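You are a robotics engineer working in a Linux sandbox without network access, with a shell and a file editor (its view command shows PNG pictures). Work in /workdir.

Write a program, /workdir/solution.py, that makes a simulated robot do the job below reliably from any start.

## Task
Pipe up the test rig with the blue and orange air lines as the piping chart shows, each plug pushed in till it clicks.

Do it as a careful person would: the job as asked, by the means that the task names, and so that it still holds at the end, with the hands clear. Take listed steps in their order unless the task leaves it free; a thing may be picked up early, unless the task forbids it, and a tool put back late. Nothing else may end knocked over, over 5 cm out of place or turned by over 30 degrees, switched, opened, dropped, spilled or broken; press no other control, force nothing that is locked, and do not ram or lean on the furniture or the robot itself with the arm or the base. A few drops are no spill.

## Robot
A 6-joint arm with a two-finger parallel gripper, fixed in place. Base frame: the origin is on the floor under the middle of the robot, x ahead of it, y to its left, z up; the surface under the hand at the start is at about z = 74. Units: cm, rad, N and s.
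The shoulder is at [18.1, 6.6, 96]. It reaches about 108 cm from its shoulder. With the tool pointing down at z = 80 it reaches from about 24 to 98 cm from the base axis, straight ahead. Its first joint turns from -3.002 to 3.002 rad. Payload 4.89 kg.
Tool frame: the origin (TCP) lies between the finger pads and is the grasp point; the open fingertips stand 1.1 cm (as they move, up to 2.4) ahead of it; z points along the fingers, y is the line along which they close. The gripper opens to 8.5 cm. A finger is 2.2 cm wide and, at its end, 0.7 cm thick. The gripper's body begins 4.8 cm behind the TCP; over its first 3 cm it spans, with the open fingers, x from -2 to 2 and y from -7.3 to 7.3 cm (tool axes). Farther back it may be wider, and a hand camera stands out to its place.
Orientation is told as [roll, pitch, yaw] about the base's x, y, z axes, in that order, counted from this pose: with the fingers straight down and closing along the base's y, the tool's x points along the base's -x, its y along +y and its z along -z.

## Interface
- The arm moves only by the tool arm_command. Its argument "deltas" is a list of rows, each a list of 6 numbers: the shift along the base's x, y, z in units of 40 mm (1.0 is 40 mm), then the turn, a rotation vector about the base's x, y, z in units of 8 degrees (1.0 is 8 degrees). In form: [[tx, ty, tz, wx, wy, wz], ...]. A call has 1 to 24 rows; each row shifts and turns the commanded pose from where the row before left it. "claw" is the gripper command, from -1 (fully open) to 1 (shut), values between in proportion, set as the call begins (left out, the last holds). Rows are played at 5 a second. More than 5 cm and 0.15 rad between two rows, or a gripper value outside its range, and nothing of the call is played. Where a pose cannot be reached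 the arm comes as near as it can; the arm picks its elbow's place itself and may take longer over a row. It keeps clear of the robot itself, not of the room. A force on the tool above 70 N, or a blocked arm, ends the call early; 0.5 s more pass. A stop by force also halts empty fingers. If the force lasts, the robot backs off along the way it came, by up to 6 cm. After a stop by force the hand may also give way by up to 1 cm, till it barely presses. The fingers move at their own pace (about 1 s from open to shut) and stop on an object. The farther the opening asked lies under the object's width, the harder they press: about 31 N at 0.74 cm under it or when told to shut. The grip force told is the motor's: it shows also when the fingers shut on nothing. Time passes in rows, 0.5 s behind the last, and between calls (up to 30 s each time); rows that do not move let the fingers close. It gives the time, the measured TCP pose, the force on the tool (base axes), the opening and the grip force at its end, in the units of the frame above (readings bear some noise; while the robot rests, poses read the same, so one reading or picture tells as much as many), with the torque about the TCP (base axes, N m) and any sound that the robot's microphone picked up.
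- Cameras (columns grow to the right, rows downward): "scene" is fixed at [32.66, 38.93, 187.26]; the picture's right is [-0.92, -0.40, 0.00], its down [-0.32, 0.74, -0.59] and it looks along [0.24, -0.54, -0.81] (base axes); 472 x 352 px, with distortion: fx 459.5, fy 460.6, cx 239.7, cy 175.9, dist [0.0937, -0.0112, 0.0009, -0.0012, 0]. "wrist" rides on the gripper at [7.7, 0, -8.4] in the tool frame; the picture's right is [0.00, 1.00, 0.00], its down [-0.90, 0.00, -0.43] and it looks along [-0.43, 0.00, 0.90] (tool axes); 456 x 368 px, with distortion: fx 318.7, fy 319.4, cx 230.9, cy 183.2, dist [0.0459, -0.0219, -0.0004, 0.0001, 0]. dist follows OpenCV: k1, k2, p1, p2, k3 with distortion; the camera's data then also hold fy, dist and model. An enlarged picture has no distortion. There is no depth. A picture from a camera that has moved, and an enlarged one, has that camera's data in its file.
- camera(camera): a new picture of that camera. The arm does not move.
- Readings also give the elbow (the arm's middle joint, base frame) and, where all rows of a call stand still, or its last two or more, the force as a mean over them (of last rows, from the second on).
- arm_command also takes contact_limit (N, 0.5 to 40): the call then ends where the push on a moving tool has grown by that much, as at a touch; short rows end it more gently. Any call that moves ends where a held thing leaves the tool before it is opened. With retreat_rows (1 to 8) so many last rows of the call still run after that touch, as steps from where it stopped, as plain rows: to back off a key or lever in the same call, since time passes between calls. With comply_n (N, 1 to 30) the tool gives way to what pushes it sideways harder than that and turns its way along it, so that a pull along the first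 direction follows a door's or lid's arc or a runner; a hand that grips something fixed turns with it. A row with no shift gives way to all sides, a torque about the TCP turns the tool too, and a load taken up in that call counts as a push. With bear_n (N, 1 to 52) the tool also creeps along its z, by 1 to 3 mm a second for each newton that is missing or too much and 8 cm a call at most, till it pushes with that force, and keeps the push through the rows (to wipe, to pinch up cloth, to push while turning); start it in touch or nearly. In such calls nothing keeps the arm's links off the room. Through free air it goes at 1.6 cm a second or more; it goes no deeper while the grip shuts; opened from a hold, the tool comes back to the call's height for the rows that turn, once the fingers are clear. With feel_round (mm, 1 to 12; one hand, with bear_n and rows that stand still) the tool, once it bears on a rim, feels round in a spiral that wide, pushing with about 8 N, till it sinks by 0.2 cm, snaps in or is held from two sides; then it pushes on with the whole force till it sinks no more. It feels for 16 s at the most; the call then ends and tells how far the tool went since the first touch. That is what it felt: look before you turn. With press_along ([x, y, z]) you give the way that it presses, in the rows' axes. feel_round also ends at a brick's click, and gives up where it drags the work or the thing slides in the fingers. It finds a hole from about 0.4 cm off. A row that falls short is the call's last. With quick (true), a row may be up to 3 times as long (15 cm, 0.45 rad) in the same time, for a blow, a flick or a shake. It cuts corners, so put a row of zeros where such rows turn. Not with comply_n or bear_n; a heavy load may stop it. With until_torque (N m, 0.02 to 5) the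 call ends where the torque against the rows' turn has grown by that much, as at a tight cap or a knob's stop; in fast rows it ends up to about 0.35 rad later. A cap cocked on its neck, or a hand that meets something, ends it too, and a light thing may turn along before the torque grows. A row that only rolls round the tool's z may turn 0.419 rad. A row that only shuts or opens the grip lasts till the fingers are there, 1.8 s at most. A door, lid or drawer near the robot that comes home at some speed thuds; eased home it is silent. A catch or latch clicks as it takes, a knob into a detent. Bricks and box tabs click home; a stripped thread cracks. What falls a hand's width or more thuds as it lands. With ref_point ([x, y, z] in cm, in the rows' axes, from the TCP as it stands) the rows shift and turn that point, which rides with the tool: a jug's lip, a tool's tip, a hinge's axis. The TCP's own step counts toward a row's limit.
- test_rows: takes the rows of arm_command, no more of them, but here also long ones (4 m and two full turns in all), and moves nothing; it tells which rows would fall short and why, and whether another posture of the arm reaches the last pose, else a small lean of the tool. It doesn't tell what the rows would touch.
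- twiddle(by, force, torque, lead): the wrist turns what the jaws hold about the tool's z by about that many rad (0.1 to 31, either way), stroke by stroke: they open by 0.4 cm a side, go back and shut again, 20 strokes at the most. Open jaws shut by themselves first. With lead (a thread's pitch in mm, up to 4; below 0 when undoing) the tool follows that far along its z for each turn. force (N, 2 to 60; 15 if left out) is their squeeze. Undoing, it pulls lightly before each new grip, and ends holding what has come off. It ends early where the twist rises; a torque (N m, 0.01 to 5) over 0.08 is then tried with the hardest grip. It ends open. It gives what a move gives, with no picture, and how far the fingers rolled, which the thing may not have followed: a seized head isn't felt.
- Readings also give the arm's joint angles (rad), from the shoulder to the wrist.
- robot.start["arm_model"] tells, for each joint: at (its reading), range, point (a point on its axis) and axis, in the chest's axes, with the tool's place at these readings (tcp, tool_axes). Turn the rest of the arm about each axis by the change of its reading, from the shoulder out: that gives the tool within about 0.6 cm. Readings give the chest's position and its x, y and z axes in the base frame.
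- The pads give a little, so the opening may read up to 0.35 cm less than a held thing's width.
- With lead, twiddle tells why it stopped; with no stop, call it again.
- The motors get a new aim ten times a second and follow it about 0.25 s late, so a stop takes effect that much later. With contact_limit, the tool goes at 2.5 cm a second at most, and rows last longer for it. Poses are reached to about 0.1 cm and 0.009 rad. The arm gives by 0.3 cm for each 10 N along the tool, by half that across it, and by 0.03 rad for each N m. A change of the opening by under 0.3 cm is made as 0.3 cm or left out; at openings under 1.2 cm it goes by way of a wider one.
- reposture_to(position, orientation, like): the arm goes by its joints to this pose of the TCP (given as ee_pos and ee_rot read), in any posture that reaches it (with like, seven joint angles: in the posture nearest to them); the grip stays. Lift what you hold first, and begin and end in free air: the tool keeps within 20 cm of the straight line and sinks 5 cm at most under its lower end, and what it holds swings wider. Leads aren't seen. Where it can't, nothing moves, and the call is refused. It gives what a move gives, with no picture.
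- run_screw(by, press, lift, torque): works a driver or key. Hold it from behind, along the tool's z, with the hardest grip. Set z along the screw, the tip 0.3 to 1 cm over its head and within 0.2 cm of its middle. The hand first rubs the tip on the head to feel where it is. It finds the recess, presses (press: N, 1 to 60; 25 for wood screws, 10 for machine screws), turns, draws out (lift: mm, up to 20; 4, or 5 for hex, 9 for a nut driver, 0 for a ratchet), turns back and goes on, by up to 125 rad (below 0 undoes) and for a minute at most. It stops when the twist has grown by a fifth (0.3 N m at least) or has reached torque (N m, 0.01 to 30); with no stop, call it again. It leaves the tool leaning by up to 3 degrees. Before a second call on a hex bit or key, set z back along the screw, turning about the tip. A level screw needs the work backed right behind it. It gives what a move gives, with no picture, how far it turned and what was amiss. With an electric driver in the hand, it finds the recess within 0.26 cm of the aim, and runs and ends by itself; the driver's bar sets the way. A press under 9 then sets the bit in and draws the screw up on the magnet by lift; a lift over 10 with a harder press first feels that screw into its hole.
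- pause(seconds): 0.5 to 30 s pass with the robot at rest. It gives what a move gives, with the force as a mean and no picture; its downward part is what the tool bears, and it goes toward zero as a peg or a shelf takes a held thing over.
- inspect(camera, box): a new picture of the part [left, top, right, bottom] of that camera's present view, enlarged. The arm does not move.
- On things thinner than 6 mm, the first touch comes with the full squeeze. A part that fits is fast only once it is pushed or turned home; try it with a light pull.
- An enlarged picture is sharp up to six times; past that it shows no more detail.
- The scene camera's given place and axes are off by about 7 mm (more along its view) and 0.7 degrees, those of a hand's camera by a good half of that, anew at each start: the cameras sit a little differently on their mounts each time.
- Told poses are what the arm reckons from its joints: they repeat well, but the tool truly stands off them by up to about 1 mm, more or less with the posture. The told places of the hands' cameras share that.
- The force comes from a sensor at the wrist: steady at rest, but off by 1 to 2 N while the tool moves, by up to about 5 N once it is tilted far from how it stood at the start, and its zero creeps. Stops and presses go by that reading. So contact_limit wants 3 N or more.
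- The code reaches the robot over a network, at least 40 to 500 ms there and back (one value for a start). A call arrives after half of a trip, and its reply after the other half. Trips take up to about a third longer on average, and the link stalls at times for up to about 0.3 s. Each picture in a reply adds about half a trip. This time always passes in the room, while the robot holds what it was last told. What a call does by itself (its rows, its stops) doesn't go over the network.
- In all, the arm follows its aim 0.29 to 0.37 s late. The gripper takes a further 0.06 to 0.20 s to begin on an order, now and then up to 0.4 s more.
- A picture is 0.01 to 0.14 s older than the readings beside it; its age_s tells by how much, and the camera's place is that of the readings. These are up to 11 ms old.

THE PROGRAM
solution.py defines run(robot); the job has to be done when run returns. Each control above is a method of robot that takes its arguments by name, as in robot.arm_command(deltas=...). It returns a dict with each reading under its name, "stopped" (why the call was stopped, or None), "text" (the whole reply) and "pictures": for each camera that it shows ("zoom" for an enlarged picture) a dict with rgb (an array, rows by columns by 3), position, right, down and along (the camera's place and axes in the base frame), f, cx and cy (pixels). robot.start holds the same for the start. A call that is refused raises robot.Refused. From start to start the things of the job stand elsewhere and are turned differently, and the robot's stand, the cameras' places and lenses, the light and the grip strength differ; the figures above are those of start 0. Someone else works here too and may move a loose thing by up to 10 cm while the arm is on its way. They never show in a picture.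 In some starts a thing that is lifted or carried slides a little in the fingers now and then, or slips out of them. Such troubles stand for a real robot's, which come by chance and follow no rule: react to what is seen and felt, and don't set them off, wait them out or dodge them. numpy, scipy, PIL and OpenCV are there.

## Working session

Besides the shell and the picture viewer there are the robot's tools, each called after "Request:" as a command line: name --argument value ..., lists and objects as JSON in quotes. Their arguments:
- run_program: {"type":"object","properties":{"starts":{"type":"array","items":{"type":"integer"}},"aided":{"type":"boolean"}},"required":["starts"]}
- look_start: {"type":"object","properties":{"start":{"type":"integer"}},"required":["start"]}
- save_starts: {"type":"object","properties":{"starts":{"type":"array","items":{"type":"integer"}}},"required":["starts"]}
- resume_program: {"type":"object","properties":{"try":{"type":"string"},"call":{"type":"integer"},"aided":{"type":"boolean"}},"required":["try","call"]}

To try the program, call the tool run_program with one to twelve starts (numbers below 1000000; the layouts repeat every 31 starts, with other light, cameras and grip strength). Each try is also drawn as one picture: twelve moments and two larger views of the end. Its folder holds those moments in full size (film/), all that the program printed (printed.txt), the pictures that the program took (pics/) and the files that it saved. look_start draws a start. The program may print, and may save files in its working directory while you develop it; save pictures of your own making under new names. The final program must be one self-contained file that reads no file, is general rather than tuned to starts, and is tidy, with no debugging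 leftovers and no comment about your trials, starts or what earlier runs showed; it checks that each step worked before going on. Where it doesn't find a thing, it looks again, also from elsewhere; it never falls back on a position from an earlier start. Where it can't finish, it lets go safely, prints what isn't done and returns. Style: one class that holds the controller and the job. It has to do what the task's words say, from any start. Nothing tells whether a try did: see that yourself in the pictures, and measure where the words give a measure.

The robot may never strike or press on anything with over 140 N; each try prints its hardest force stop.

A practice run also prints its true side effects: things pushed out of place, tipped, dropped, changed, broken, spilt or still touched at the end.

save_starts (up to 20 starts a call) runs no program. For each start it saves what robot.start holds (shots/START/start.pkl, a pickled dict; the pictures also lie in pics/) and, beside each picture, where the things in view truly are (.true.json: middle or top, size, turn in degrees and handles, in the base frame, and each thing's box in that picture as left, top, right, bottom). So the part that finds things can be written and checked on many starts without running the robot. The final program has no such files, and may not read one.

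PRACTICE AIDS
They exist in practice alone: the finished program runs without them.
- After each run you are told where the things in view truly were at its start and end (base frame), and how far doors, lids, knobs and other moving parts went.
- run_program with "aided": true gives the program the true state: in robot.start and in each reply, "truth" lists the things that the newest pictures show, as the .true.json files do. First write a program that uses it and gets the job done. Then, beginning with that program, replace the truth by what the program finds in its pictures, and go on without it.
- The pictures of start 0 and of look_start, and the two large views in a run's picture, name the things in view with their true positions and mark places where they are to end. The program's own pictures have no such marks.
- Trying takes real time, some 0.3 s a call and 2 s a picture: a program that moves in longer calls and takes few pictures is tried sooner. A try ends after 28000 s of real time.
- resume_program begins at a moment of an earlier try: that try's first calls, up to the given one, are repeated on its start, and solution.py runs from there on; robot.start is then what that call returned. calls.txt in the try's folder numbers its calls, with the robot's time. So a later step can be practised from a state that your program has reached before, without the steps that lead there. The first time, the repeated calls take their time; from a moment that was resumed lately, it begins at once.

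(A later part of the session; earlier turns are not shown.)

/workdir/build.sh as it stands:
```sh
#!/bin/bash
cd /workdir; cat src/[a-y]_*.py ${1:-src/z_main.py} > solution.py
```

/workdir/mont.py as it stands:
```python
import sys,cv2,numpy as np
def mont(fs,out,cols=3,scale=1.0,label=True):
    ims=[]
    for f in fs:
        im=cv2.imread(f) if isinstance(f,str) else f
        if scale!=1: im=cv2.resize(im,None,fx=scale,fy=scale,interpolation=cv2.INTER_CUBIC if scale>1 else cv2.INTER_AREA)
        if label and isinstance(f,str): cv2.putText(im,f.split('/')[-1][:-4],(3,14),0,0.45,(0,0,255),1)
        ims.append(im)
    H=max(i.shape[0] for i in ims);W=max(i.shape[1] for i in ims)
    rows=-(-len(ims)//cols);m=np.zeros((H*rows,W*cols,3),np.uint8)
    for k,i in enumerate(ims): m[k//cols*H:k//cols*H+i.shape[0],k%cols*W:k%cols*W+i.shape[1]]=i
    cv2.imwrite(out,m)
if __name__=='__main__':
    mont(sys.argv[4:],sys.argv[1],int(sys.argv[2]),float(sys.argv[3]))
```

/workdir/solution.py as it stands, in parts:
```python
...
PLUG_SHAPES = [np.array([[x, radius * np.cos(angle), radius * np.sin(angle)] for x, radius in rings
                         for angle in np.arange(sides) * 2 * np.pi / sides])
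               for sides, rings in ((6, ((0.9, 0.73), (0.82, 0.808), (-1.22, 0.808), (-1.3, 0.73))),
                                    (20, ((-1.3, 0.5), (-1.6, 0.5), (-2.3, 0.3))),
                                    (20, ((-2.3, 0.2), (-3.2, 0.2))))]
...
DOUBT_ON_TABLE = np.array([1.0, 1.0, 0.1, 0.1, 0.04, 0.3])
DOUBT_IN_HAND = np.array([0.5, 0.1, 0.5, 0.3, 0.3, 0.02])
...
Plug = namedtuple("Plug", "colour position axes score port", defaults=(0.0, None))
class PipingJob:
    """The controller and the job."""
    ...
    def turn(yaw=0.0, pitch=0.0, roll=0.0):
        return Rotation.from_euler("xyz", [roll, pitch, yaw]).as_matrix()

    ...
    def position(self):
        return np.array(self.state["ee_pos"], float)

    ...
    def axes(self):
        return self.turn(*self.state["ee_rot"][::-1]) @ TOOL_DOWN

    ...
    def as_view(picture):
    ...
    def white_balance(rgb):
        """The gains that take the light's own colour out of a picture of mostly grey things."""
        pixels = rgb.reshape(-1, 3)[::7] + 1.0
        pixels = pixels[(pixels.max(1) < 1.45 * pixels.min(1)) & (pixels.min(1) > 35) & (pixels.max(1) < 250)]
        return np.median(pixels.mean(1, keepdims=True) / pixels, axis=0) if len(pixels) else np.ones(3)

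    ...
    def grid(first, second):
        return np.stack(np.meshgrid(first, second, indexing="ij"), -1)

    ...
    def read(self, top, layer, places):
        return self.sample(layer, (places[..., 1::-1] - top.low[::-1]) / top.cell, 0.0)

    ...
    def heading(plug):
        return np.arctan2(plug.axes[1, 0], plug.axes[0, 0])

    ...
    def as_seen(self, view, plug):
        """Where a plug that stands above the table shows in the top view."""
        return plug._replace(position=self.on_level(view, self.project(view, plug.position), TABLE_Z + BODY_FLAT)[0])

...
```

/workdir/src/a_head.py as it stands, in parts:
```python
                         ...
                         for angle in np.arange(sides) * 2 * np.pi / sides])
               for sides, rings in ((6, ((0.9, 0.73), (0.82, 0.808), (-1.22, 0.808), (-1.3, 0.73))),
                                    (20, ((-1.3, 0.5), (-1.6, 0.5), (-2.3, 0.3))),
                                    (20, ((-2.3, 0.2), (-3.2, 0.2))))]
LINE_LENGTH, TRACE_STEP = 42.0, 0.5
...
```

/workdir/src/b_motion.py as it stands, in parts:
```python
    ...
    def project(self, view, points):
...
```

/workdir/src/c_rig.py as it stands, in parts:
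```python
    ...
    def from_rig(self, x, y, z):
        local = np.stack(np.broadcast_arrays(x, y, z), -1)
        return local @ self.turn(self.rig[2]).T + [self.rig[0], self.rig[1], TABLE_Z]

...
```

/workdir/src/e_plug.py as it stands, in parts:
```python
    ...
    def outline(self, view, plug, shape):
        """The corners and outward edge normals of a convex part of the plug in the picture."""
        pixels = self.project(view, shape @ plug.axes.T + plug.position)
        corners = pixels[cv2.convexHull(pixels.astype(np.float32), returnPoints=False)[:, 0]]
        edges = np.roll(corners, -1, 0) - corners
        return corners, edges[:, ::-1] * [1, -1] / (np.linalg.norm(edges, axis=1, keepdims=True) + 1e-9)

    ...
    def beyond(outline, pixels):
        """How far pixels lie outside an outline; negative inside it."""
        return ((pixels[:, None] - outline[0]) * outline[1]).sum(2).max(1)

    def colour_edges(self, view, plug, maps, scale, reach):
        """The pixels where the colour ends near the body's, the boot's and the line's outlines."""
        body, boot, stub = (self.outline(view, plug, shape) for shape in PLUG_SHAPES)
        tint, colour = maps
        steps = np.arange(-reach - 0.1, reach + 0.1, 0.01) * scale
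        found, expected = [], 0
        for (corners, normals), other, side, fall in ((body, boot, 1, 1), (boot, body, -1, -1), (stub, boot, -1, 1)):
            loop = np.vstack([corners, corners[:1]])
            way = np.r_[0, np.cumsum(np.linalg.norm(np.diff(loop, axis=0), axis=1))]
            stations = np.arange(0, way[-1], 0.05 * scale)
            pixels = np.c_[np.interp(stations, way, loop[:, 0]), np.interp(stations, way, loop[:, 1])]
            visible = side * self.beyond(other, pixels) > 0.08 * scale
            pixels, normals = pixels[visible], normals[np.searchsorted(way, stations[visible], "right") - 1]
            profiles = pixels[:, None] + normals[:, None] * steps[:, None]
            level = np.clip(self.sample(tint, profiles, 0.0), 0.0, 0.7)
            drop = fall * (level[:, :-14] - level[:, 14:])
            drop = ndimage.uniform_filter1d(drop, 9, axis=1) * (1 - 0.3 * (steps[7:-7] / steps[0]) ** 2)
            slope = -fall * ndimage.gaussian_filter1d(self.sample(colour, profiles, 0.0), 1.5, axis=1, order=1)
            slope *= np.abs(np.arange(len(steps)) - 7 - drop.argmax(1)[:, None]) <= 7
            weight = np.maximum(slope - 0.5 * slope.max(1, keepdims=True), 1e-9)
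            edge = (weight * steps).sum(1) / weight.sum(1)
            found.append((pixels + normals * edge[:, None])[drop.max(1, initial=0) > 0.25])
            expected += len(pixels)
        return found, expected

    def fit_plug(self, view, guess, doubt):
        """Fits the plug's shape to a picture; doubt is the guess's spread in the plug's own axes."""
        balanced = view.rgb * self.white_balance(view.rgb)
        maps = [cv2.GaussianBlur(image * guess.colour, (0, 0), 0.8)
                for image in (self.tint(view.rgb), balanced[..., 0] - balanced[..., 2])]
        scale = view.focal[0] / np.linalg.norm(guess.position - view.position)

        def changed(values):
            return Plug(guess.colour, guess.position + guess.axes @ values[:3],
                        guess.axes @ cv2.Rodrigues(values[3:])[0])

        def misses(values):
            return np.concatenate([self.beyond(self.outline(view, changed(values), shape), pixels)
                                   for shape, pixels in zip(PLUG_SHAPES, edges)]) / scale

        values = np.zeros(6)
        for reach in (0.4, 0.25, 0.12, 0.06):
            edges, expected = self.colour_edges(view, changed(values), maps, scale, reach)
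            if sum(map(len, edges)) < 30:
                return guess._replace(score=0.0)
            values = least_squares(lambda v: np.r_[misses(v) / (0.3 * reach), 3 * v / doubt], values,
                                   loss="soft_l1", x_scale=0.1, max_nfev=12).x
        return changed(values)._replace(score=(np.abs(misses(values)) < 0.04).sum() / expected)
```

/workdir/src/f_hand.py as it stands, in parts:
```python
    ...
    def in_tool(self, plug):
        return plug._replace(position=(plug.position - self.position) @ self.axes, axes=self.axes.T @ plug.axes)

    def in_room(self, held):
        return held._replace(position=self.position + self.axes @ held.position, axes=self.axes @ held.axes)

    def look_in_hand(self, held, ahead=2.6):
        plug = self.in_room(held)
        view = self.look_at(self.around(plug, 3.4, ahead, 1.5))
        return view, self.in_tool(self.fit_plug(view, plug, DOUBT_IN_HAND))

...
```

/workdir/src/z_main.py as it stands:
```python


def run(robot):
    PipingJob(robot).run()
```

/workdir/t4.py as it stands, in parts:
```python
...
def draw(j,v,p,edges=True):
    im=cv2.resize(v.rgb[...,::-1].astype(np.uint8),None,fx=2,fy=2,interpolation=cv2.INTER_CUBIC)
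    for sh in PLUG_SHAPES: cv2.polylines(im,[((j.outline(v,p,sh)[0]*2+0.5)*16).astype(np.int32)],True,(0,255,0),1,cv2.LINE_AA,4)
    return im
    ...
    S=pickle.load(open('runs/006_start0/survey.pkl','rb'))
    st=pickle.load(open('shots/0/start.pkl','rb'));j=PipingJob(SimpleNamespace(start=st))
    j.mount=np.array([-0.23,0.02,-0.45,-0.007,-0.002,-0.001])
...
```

```bash
cd /workdir; ls runs/012_start0/pics | grep png | head -40 | tr '\n' ' '; python3 mont.py v/a.png 3 1 runs/012_start0/pics/0{93,94,95,58,35,39}_*.png
```

```text
000_scene.png 000_wrist.png 002_wrist.png 005_wrist.png 007_wrist.png 010_wrist.png 012_wrist.png 015_wrist.png 017_wrist.png 020_wrist.png 022_wrist.png 023_zoom.png 026_wrist.png 027_zoom.png 029_wrist.png 030_zoom.png 031_zoom.png 034_zoom.png 039_zoom.png 041_zoom.png 046_zoom.png 059_zoom.png 066_wrist.png 067_zoom.png 068_zoom.png 071_zoom.png 080_wrist.png 081_zoom.png 082_zoom.png 085_zoom.png 090_zoom.png 092_zoom.png 097_zoom.png 108_zoom.png 114_wrist.png 115_zoom.png 116_zoom.png 119_zoom.png 127_wrist.png 128_zoom.png [ WARN:0@0.008] global loadsave.cpp:275 findDecoder imread_('runs/012_start0/pics/093_*.png'): can't open/read file: check file path/integrity
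[ WARN:0@0.008] global loadsave.cpp:275 findDecoder imread_('runs/012_start0/pics/094_*.png'): can't open/read file: check file path/integrity
[ WARN:0@0.008] global loadsave.cpp:275 findDecoder imread_('runs/012_start0/pics/095_*.png'): can't open/read file: check file path/integrity
[ WARN:0@0.008] global loadsave.cpp:275 findDecoder imread_('runs/012_start0/pics/058_*.png'): can't open/read file: check file path/integrity
[ WARN:0@0.008] global loadsave.cpp:275 findDecoder imread_('runs/012_start0/pics/035_*.png'): can't open/read file: check file path/integrity
Traceback (most recent call last):
  File "/workdir/mont.py", line 14, in <module>
    mont(sys.argv[4:],sys.argv[1],int(sys.argv[2]),float(sys.argv[3]))
    ~~~~^^^^^^^^^^^^^^^^^^^^^^^^^^^^^^^^^^^^^^^^^^^^^^^^^^^^^^^^^^^^^^
  File "/workdir/mont.py", line 9, in mont
    H=max(i.shape[0] for i in ims);W=max(i.shape[1] for i in ims)
  File "/workdir/mont.py", line 9, in <genexpr>
    H=max(i.shape[0] for i in ims);W=max(i.shape[1] for i in ims)
          ^^^^^^^
AttributeError: 'NoneType' object has no attribute 'shape'
```

View /workdir/v/a.png

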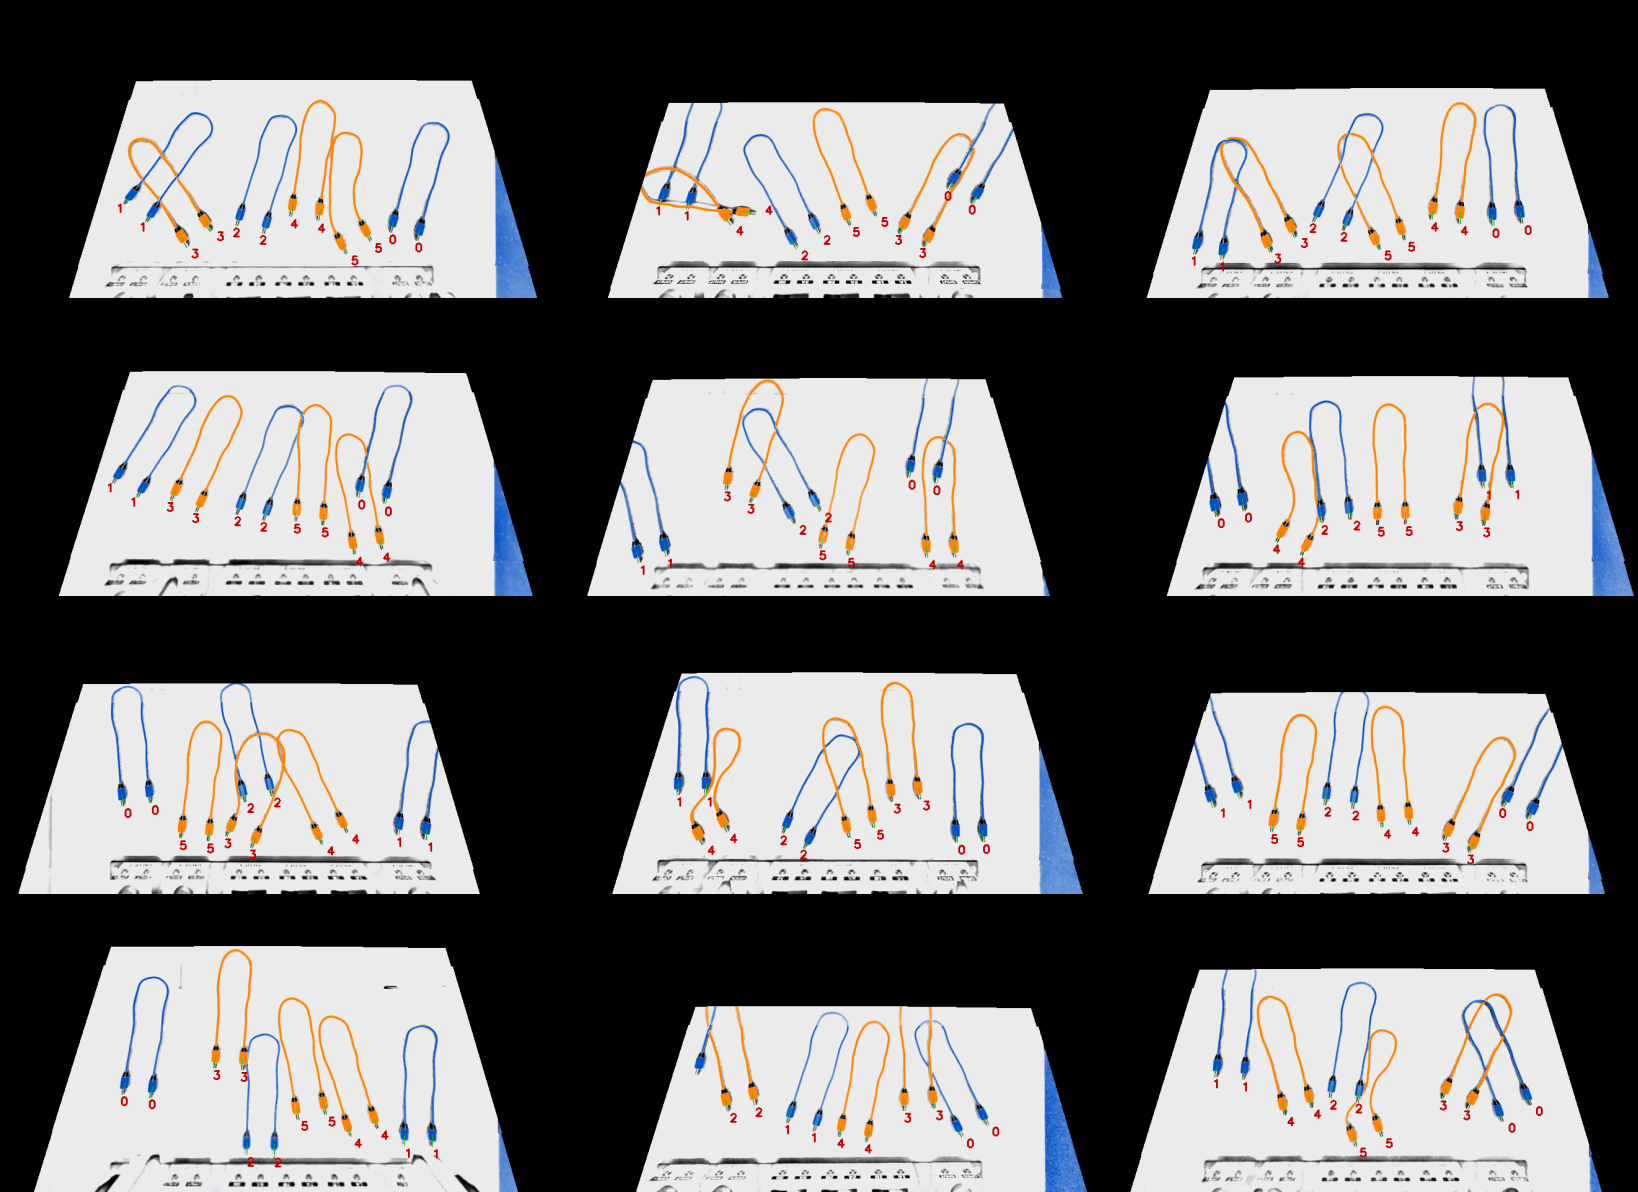

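```bash
cd /workdir; cat > rec.py <<'E'
import pickle,numpy as np,cv2,sys,glob
from types import SimpleNamespace
from solution import *
from mont import mont
np.set_printoptions(precision=3,suppress=True,linewidth=170)
class Rec:
    def __init__(s,run):
        s.dir=glob.glob(f'runs/{run}*')[0] if '_' not in run else f'runs/{run}'
        s.R=pickle.load(open(s.dir+'/rec.pkl','rb'));s.pics={r['n']:r for r in s.R if r['kind']=='picture'}
        s.j=PipingJob(SimpleNamespace(start=pickle.load(open('shots/0/start.pkl','rb'))))
        s.j.wiring=[(-1, 0, 4), (-1, 2, 8), (-1, 6, 11), (1, 1, 5), (1, 3, 9), (1, 7, 10)]
    def view(s,n):
        r=s.pics[n];s.j.state=r['state'];s.j.rig=r['rig'];s.j.mount=r['mount'];return s.j.as_view(r['picture'])
    def img(s,n):
        im=np.ascontiguousarray(s.pics[n]['picture']['rgb'][...,::-1]);cv2.putText(im,str(n),(3,14),0,0.5,(0,0,255),1);return im
    def of(s,kind): return [r for r in s.R if r['kind']==kind]
def drawtop(j,top,lines,view=None):
    im=np.full(top.black.shape+(3,),235.,np.float32)
    for l,c in((top.black,(0,0,0)),(top.hue[-1],(200,80,0)),(top.hue[1],(0,130,255))): im+=l[...,None]*(np.array(c)-im)
    im=im.astype(np.uint8)
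    for k,l in enumerate(lines):
        for p in l:
            if view is not None: p=j.as_seen(view,p)
            q=lambda x:tuple((((p.position+x*p.axes[:,0])[:2]-top.low)/top.cell)[::-1].round().astype(int).tolist())
            cv2.line(im,q(0),q(2.3),(0,200,0),1);cv2.putText(im,str(k),q(4.5),0,0.6,(0,0,200),2)
    return im
if __name__=='__main__':
    r=Rec(sys.argv[1]);mont([r.img(int(n)) for n in sys.argv[4:]],'v/a.png',int(sys.argv[2]),float(sys.argv[3]))
E
./build.sh; python3 rec.py 012 3 1 92 93 57 32 34 38
```

```text
(no output)
```

View /workdir/v/a.png

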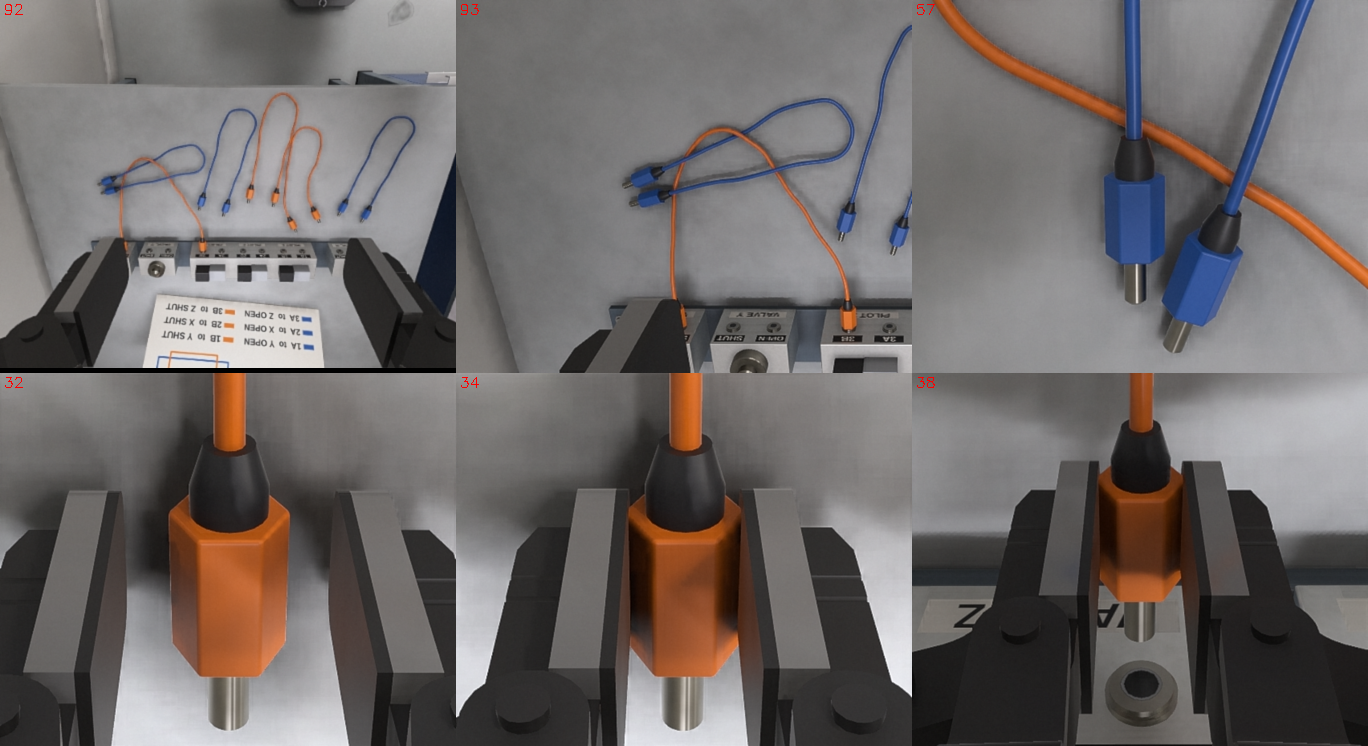

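```bash
cd /workdir; python3 - <<'E'
s=open('src/e_plug.py').read()
s=s.replace("def colour_edges(self, view, plug, maps, scale, reach):","def colour_edges(self, view, plug, maps, scale, reach, half_width):")
s=s.replace('''        tint, colour = maps
''','''        strip = self.outline(view, plug, np.c_[self.grid([-4.0, 3.0], [-half_width, half_width]).reshape(-1, 2), np.zeros(4)])
        tint, colour = maps
''')
s=s.replace("visible = side * self.beyond(other, pixels) > 0.08 * scale","visible = (side * self.beyond(other, pixels) > 0.08 * scale) & (self.beyond(strip, pixels) < 0)")
s=s.replace("def fit_plug(self, view, guess, doubt):","def fit_plug(self, view, guess, doubt, half_width=1.5):")
s=s.replace("maps, scale, reach)\n            if sum","maps, scale, reach, half_width)\n            if sum")
open('src/e_plug.py','w').write(s)
s=open('src/f_hand.py').read()
s=s.replace("self.fit_plug(view, plug, DOUBT_IN_HAND)","self.fit_plug(view, plug, DOUBT_IN_HAND, half_width=0.68)")
open('src/f_hand.py','w').write(s)
E
./build.sh; cat > calib.py <<'E'
from rec import *
import solution
def shapes(q):
    rear,rc,cr,ca,br,bl,be,ber,lr=q
    return [np.array([[x, r*np.cos(a), r*np.sin(a)] for x,r in rings for a in np.arange(n)*2*np.pi/n])
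            for n,rings in((6,((0.9,rc-cr),(0.9-ca,rc),(rear+ca,rc),(rear,rc-cr))),(20,((rear,br),(bl,br),(be,ber))),(20,((be,lr),(-3.2,lr))))]
q=np.array([-1.3,0.808,0.078,0.08,0.5,-1.6,-2.3,0.3,0.2])
items=[]
for run in sys.argv[1:]:
    r=Rec(run)
    for e in r.of('examine')+[e for e in r.of('look_in_hand') if r.pics[e['n']]['state']['gripper_width']>2.5]:
        if not e['result'] or e['result'][0] is None: continue
        v=r.view(e['n']);p=Plug(*e['result'][0])
        if e['kind']=='look_in_hand': p=r.j.in_room(p)
        if p.score<0.85 or abs(p.position[2]-74.62)>0.12 or abs(p.axes[2,0]-0.03)>0.03 or abs(p.axes[2,1])>0.04: continue
        if any(np.linalg.norm(p.position-o[3].position)<0.3 and o[4]==e['kind'] for o in items): continue
        items.append([r.j,v,r.j.mount.copy(),p,e['kind']])
print(len(items))
for it in range(3):
    solution.PLUG_SHAPES[:]=shapes(q);E=[];x0=[]
    for o in items:
        j,v,m,p,_=o;j.mount=m
        p=o[3]=j.fit_plug(v,p,DOUBT_ON_TABLE*10)
        b=v.rgb*j.white_balance(v.rgb);maps=[cv2.GaussianBlur(i*p.colour,(0,0),0.8) for i in(j.tint(v.rgb),b[...,0]-b[...,2])]
        sc=v.focal[0]/np.linalg.norm(p.position-v.position)
        E.append((j.colour_edges(v,p,maps,sc,0.08,1.5)[0],sc));x0+=[*p.position[:2],j.heading(p)]
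    print(np.array([[o[3].position[2],-o[3].axes[2,0],o[3].score] for o in items]).T)
    def res(x):
        S=shapes(x[:9]);out=[(x[:9]-q)*2]
        for k,((j,v,m,p,_),(e,sc)) in enumerate(zip(items,E)):
            j.mount=m;a=x[9+3*k:12+3*k];pp=Plug(1,np.r_[a[:2],74.7],j.turn(a[2]))
            out+=[j.beyond(j.outline(v,pp,s),px)/sc/0.01 for s,px in zip(S,e)]
        return np.concatenate(out)
    f=least_squares(res,np.r_[q,x0],loss='soft_l1',x_scale=0.1,max_nfev=15);q=f.x[:9];print(q,np.median(np.abs(f.fun)))
E
python3 calib.py 012
```

```text
4
[[74.578 74.526 74.639 74.643]
 [-0.035 -0.043 -0.033 -0.033]
 [ 0.974  0.974  0.943  0.943]]
[-1.32   0.793  0.055  0.029  0.519 -1.6   -2.3    0.3    0.176] 0.22921769094828115
[[74.667 74.641 74.72  74.726]
 [ 0.005  0.002  0.     0.001]
 [ 1.     1.     1.     1.   ]]
[-1.322  0.793  0.058  0.03   0.52  -1.6   -2.303  0.3    0.179] 0.2221410438483727
[[74.666 74.642 74.722 74.726]
 [ 0.004  0.001  0.001  0.001]
 [ 1.     1.     1.     1.   ]]
[-1.321  0.793  0.057  0.03   0.52  -1.6   -2.303  0.3    0.179] 0.2257592795554622
```

```bash
cd /workdir; python3 - <<'E'
s=open('src/a_head.py').read()
s=s.replace("((0.9, 0.73), (0.82, 0.808), (-1.22, 0.808), (-1.3, 0.73))","((0.9, 0.737), (0.87, 0.794), (-1.29, 0.794), (-1.32, 0.737))")
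s=s.replace("((-1.3, 0.5), (-1.6, 0.5), (-2.3, 0.3))","((-1.32, 0.52), (-1.6, 0.52), (-2.3, 0.3))")
s=s.replace("((-2.3, 0.2), (-3.2, 0.2))","((-2.3, 0.18), (-3.2, 0.18))")
open('src/a_head.py','w').write(s)
E
./build.sh; cat > t6.py <<'E'
from rec import *
from t4 import draw
r=Rec(sys.argv[1]);ims=[]
for e in r.of('look_in_hand')[:int(sys.argv[2])]:
    v=r.view(e['n']);j=r.j;h=Plug(*e['args'][0]);out=[]
    for hw in(0.68,0.6):
        f=j.fit_plug(v,j.in_room(h),DOUBT_IN_HAND,hw);t=j.in_tool(f);d=t.position-h.position
        out.append('%s tip%s rpy%s s%.2f'%(d,d+2.3*(t.axes[:,0]-h.axes[:,0]),Rotation.from_matrix(h.axes.T@t.axes).as_euler('xyz'),t.score))
    print(e['n'],j.state['gripper_width'],*out)
    ims.append(draw(j,v,f)[60:700,260:660])
mont(ims[:4],'v/a.png',4)
E
python3 t6.py 012 16; grep -v "^      \." runs/012_start0/log.txt | grep -E "push_in|pick_up|measure_port" | cut -c1-200 | tail -12
```

```text
32 2.84 [ 0.06  -0.001 -0.027] tip[ 0.06   0.001 -0.025] rpy[-0.009  0.001  0.001] s1.00 [ 0.053 -0.001 -0.02 ] tip[ 0.053  0.    -0.02 ] rpy[-0.011 -0.     0.001] s1.00
34 1.6 [ 0.036 -0.009  0.003] tip[ 0.036 -0.021 -0.017] rpy[-0.007 -0.009 -0.005] s1.00 [ 0.008 -0.007  0.034] tip[ 0.008 -0.017  0.001] rpy[-0.005 -0.014 -0.004] s1.00
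38 1.6 [0.046 0.042 0.027] tip[ 0.047  0.038 -0.006] rpy[-0.013 -0.015 -0.002] s1.00 [0.053 0.042 0.019] tip[ 0.053  0.039 -0.014] rpy[ 0.002 -0.014 -0.001] s1.00
48 1.6 [ 0.016  0.027 -0.029] tip[ 0.022  0.011 -0.2  ] rpy[ 0.285 -0.075 -0.007] s0.75 [-0.042  0.029  0.05 ] tip[-0.035  0.018 -0.131] rpy[ 0.161 -0.079 -0.005] s0.73
72 2.8 [ 0.078 -0.007 -0.029] tip[ 0.078 -0.006 -0.028] rpy[-0.011  0.     0.   ] s1.00 [ 0.059 -0.007 -0.008] tip[ 0.059 -0.007 -0.016] rpy[-0.013 -0.003 -0.   ] s1.00
74 1.6 [ 0.076 -0.042 -0.025] tip[ 0.076 -0.031 -0.027] rpy[-0.009 -0.001  0.005] s1.00 [ 0.052 -0.041  0.001] tip[ 0.052 -0.031 -0.012] rpy[-0.01  -0.006  0.005] s1.00
78 1.6 [ 0.059 -0.046  0.039] tip[ 0.059 -0.036  0.019] rpy[-0.011 -0.009  0.004] s1.00 [ 0.054 -0.046  0.045] tip[ 0.054 -0.037  0.021] rpy[-0.013 -0.01   0.004] s1.00
87 1.6 [ 0.066 -0.022 -0.033] tip[ 0.067 -0.021 -0.091] rpy[-0.02  -0.025  0.001] s0.96 [-0.028 -0.019  0.063] tip[-0.025 -0.018 -0.05 ] rpy[-0.017 -0.049  0.   ] s1.00
111 2.84 [ 0.112 -0.003 -0.063] tip[0.12  0.001 0.1  ] rpy[-0.001  0.071  0.002] s1.00 [ 0.123 -0.003 -0.076] tip[0.131 0.001 0.092] rpy[-0.     0.073  0.002] s1.00
113 1.52 [ 0.18   0.104 -0.138] tip[ 0.18   0.095 -0.128] rpy[-0.002  0.004 -0.004] s1.00 [ 0.189  0.103 -0.148] tip[ 0.189  0.095 -0.135] rpy[-0.001  0.006 -0.004] s1.00
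pick_up[136-141] (<B [ 59.51 -59.09  74.67] rpy(-0.085 -0.009 -1.150) s1.00>, 0.00) -> None
pick_up[147-152] (<B [ 61.47 -58.93  74.64] rpy(-0.028 0.023 -1.291) s0.98>, 0.00) -> None
pick_up[158-163] (<B [ 61.47 -58.98  74.63] rpy(-0.006 0.016 -1.289) s1.00>, 0.00) -> None
pick_up[169-174] (<B [ 61.48 -58.95  74.63] rpy(-0.003 0.018 -1.288) s0.99>, 0.00) -> None
pick_up[180-185] (<B [ 59.55 -59.05  74.63] rpy(-0.045 -0.013 -1.154) s1.00>, 0.00) -> None
pick_up[191-196] (<B [ 59.55 -59.04  74.67] rpy(-0.071 -0.010 -1.151) s1.00>, 0.00) -> None
pick_up[202-207] (<B [ 61.48 -59.06  74.66] rpy(0.006 0.020 -1.287) s0.99>, 0.00) -> None
pick_up[213-218] (<B [ 61.49 -59.02  74.69] rpy(-0.075 0.029 -1.286) s0.97>, 0.00) -> None
pick_up[224-229] (<B [ 61.49 -59.04  74.64] rpy(-0.001 0.017 -1.288) s0.99>, 0.00) -> None
pick_up[235-240] (<B [ 61.47 -59.04  74.65] rpy(-0.007 0.023 -1.286) s0.99>, 0.00) -> None
pick_up[246-251] (<B [ 61.5  -59.05  74.66] rpy(-0.009 0.025 -1.286) s0.99>, 0.00) -> None
pick_up[257-262] (<B [ 61.48 -59.04  74.63] rpy(-0.013 0.026 -1.287) s0.99>, 0.00) -> None
```

View /workdir/v/a.png

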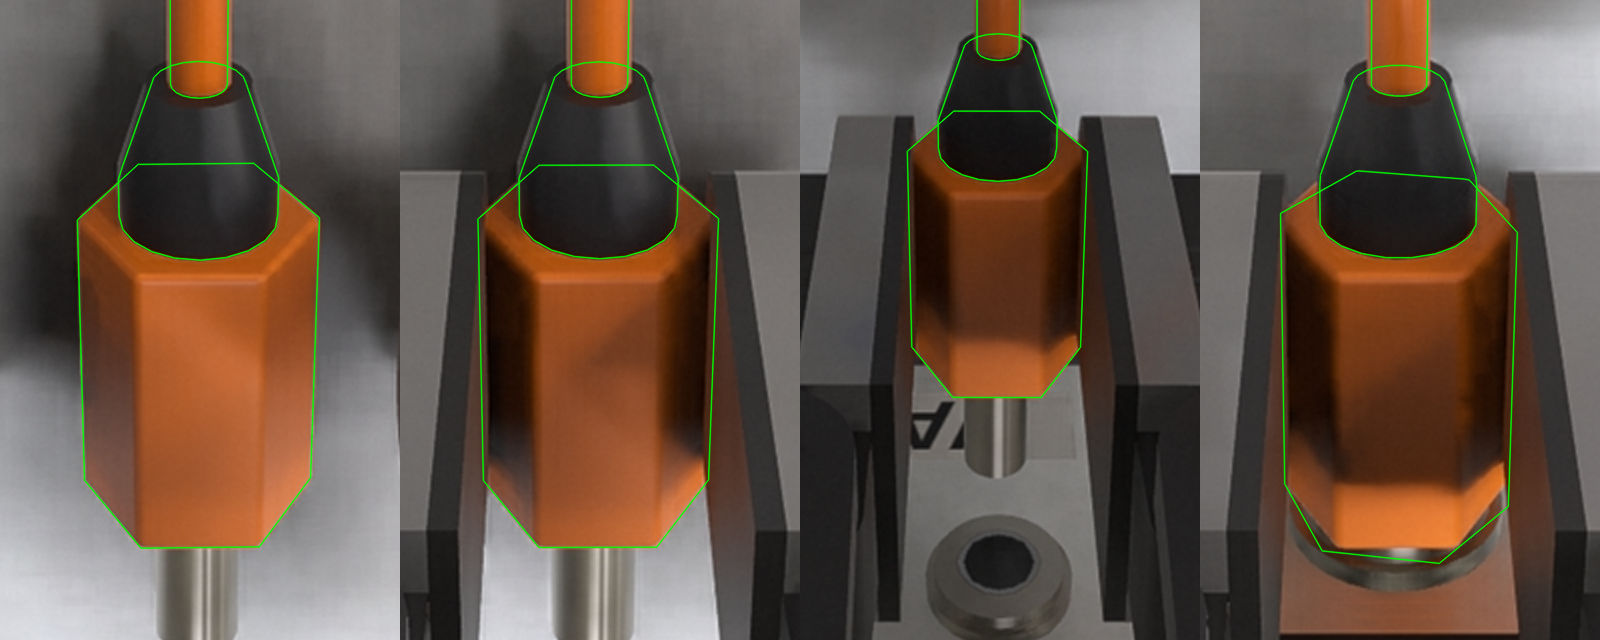

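```bash
cd /workdir; cat > t7.py <<'E'
from rec import *
r=Rec('012');r.view(24);j=r.j;rig,m=j.rig.copy(),j.mount.copy();ims=[]
for n in(12,10,14):
    v=r.view(n);j.rig,j.mount=rig,m
    im=cv2.resize(v.rgb[...,::-1].astype(np.uint8),None,fx=2,fy=2,interpolation=cv2.INTER_CUBIC)
    for (x,z),c in(((0,6.8),(0,0,255)),((1.0,6.8),(0,255,0)),((1.0,9.3),(255,0,0)),((-1.0,0.0),(255,0,255)),((-1.0,0.6),(0,255,255))):
        p=j.project(v,j.from_rig(x,np.linspace(-30,30,60),z))*2+.5;cv2.polylines(im,[(p*16).astype(np.int32)],False,c,1,cv2.LINE_AA,4)
    ims.append(im[150:600,200:750])
mont(ims,'v/a.png',3)
E
python3 t7.py
```

```text
(no output)
```

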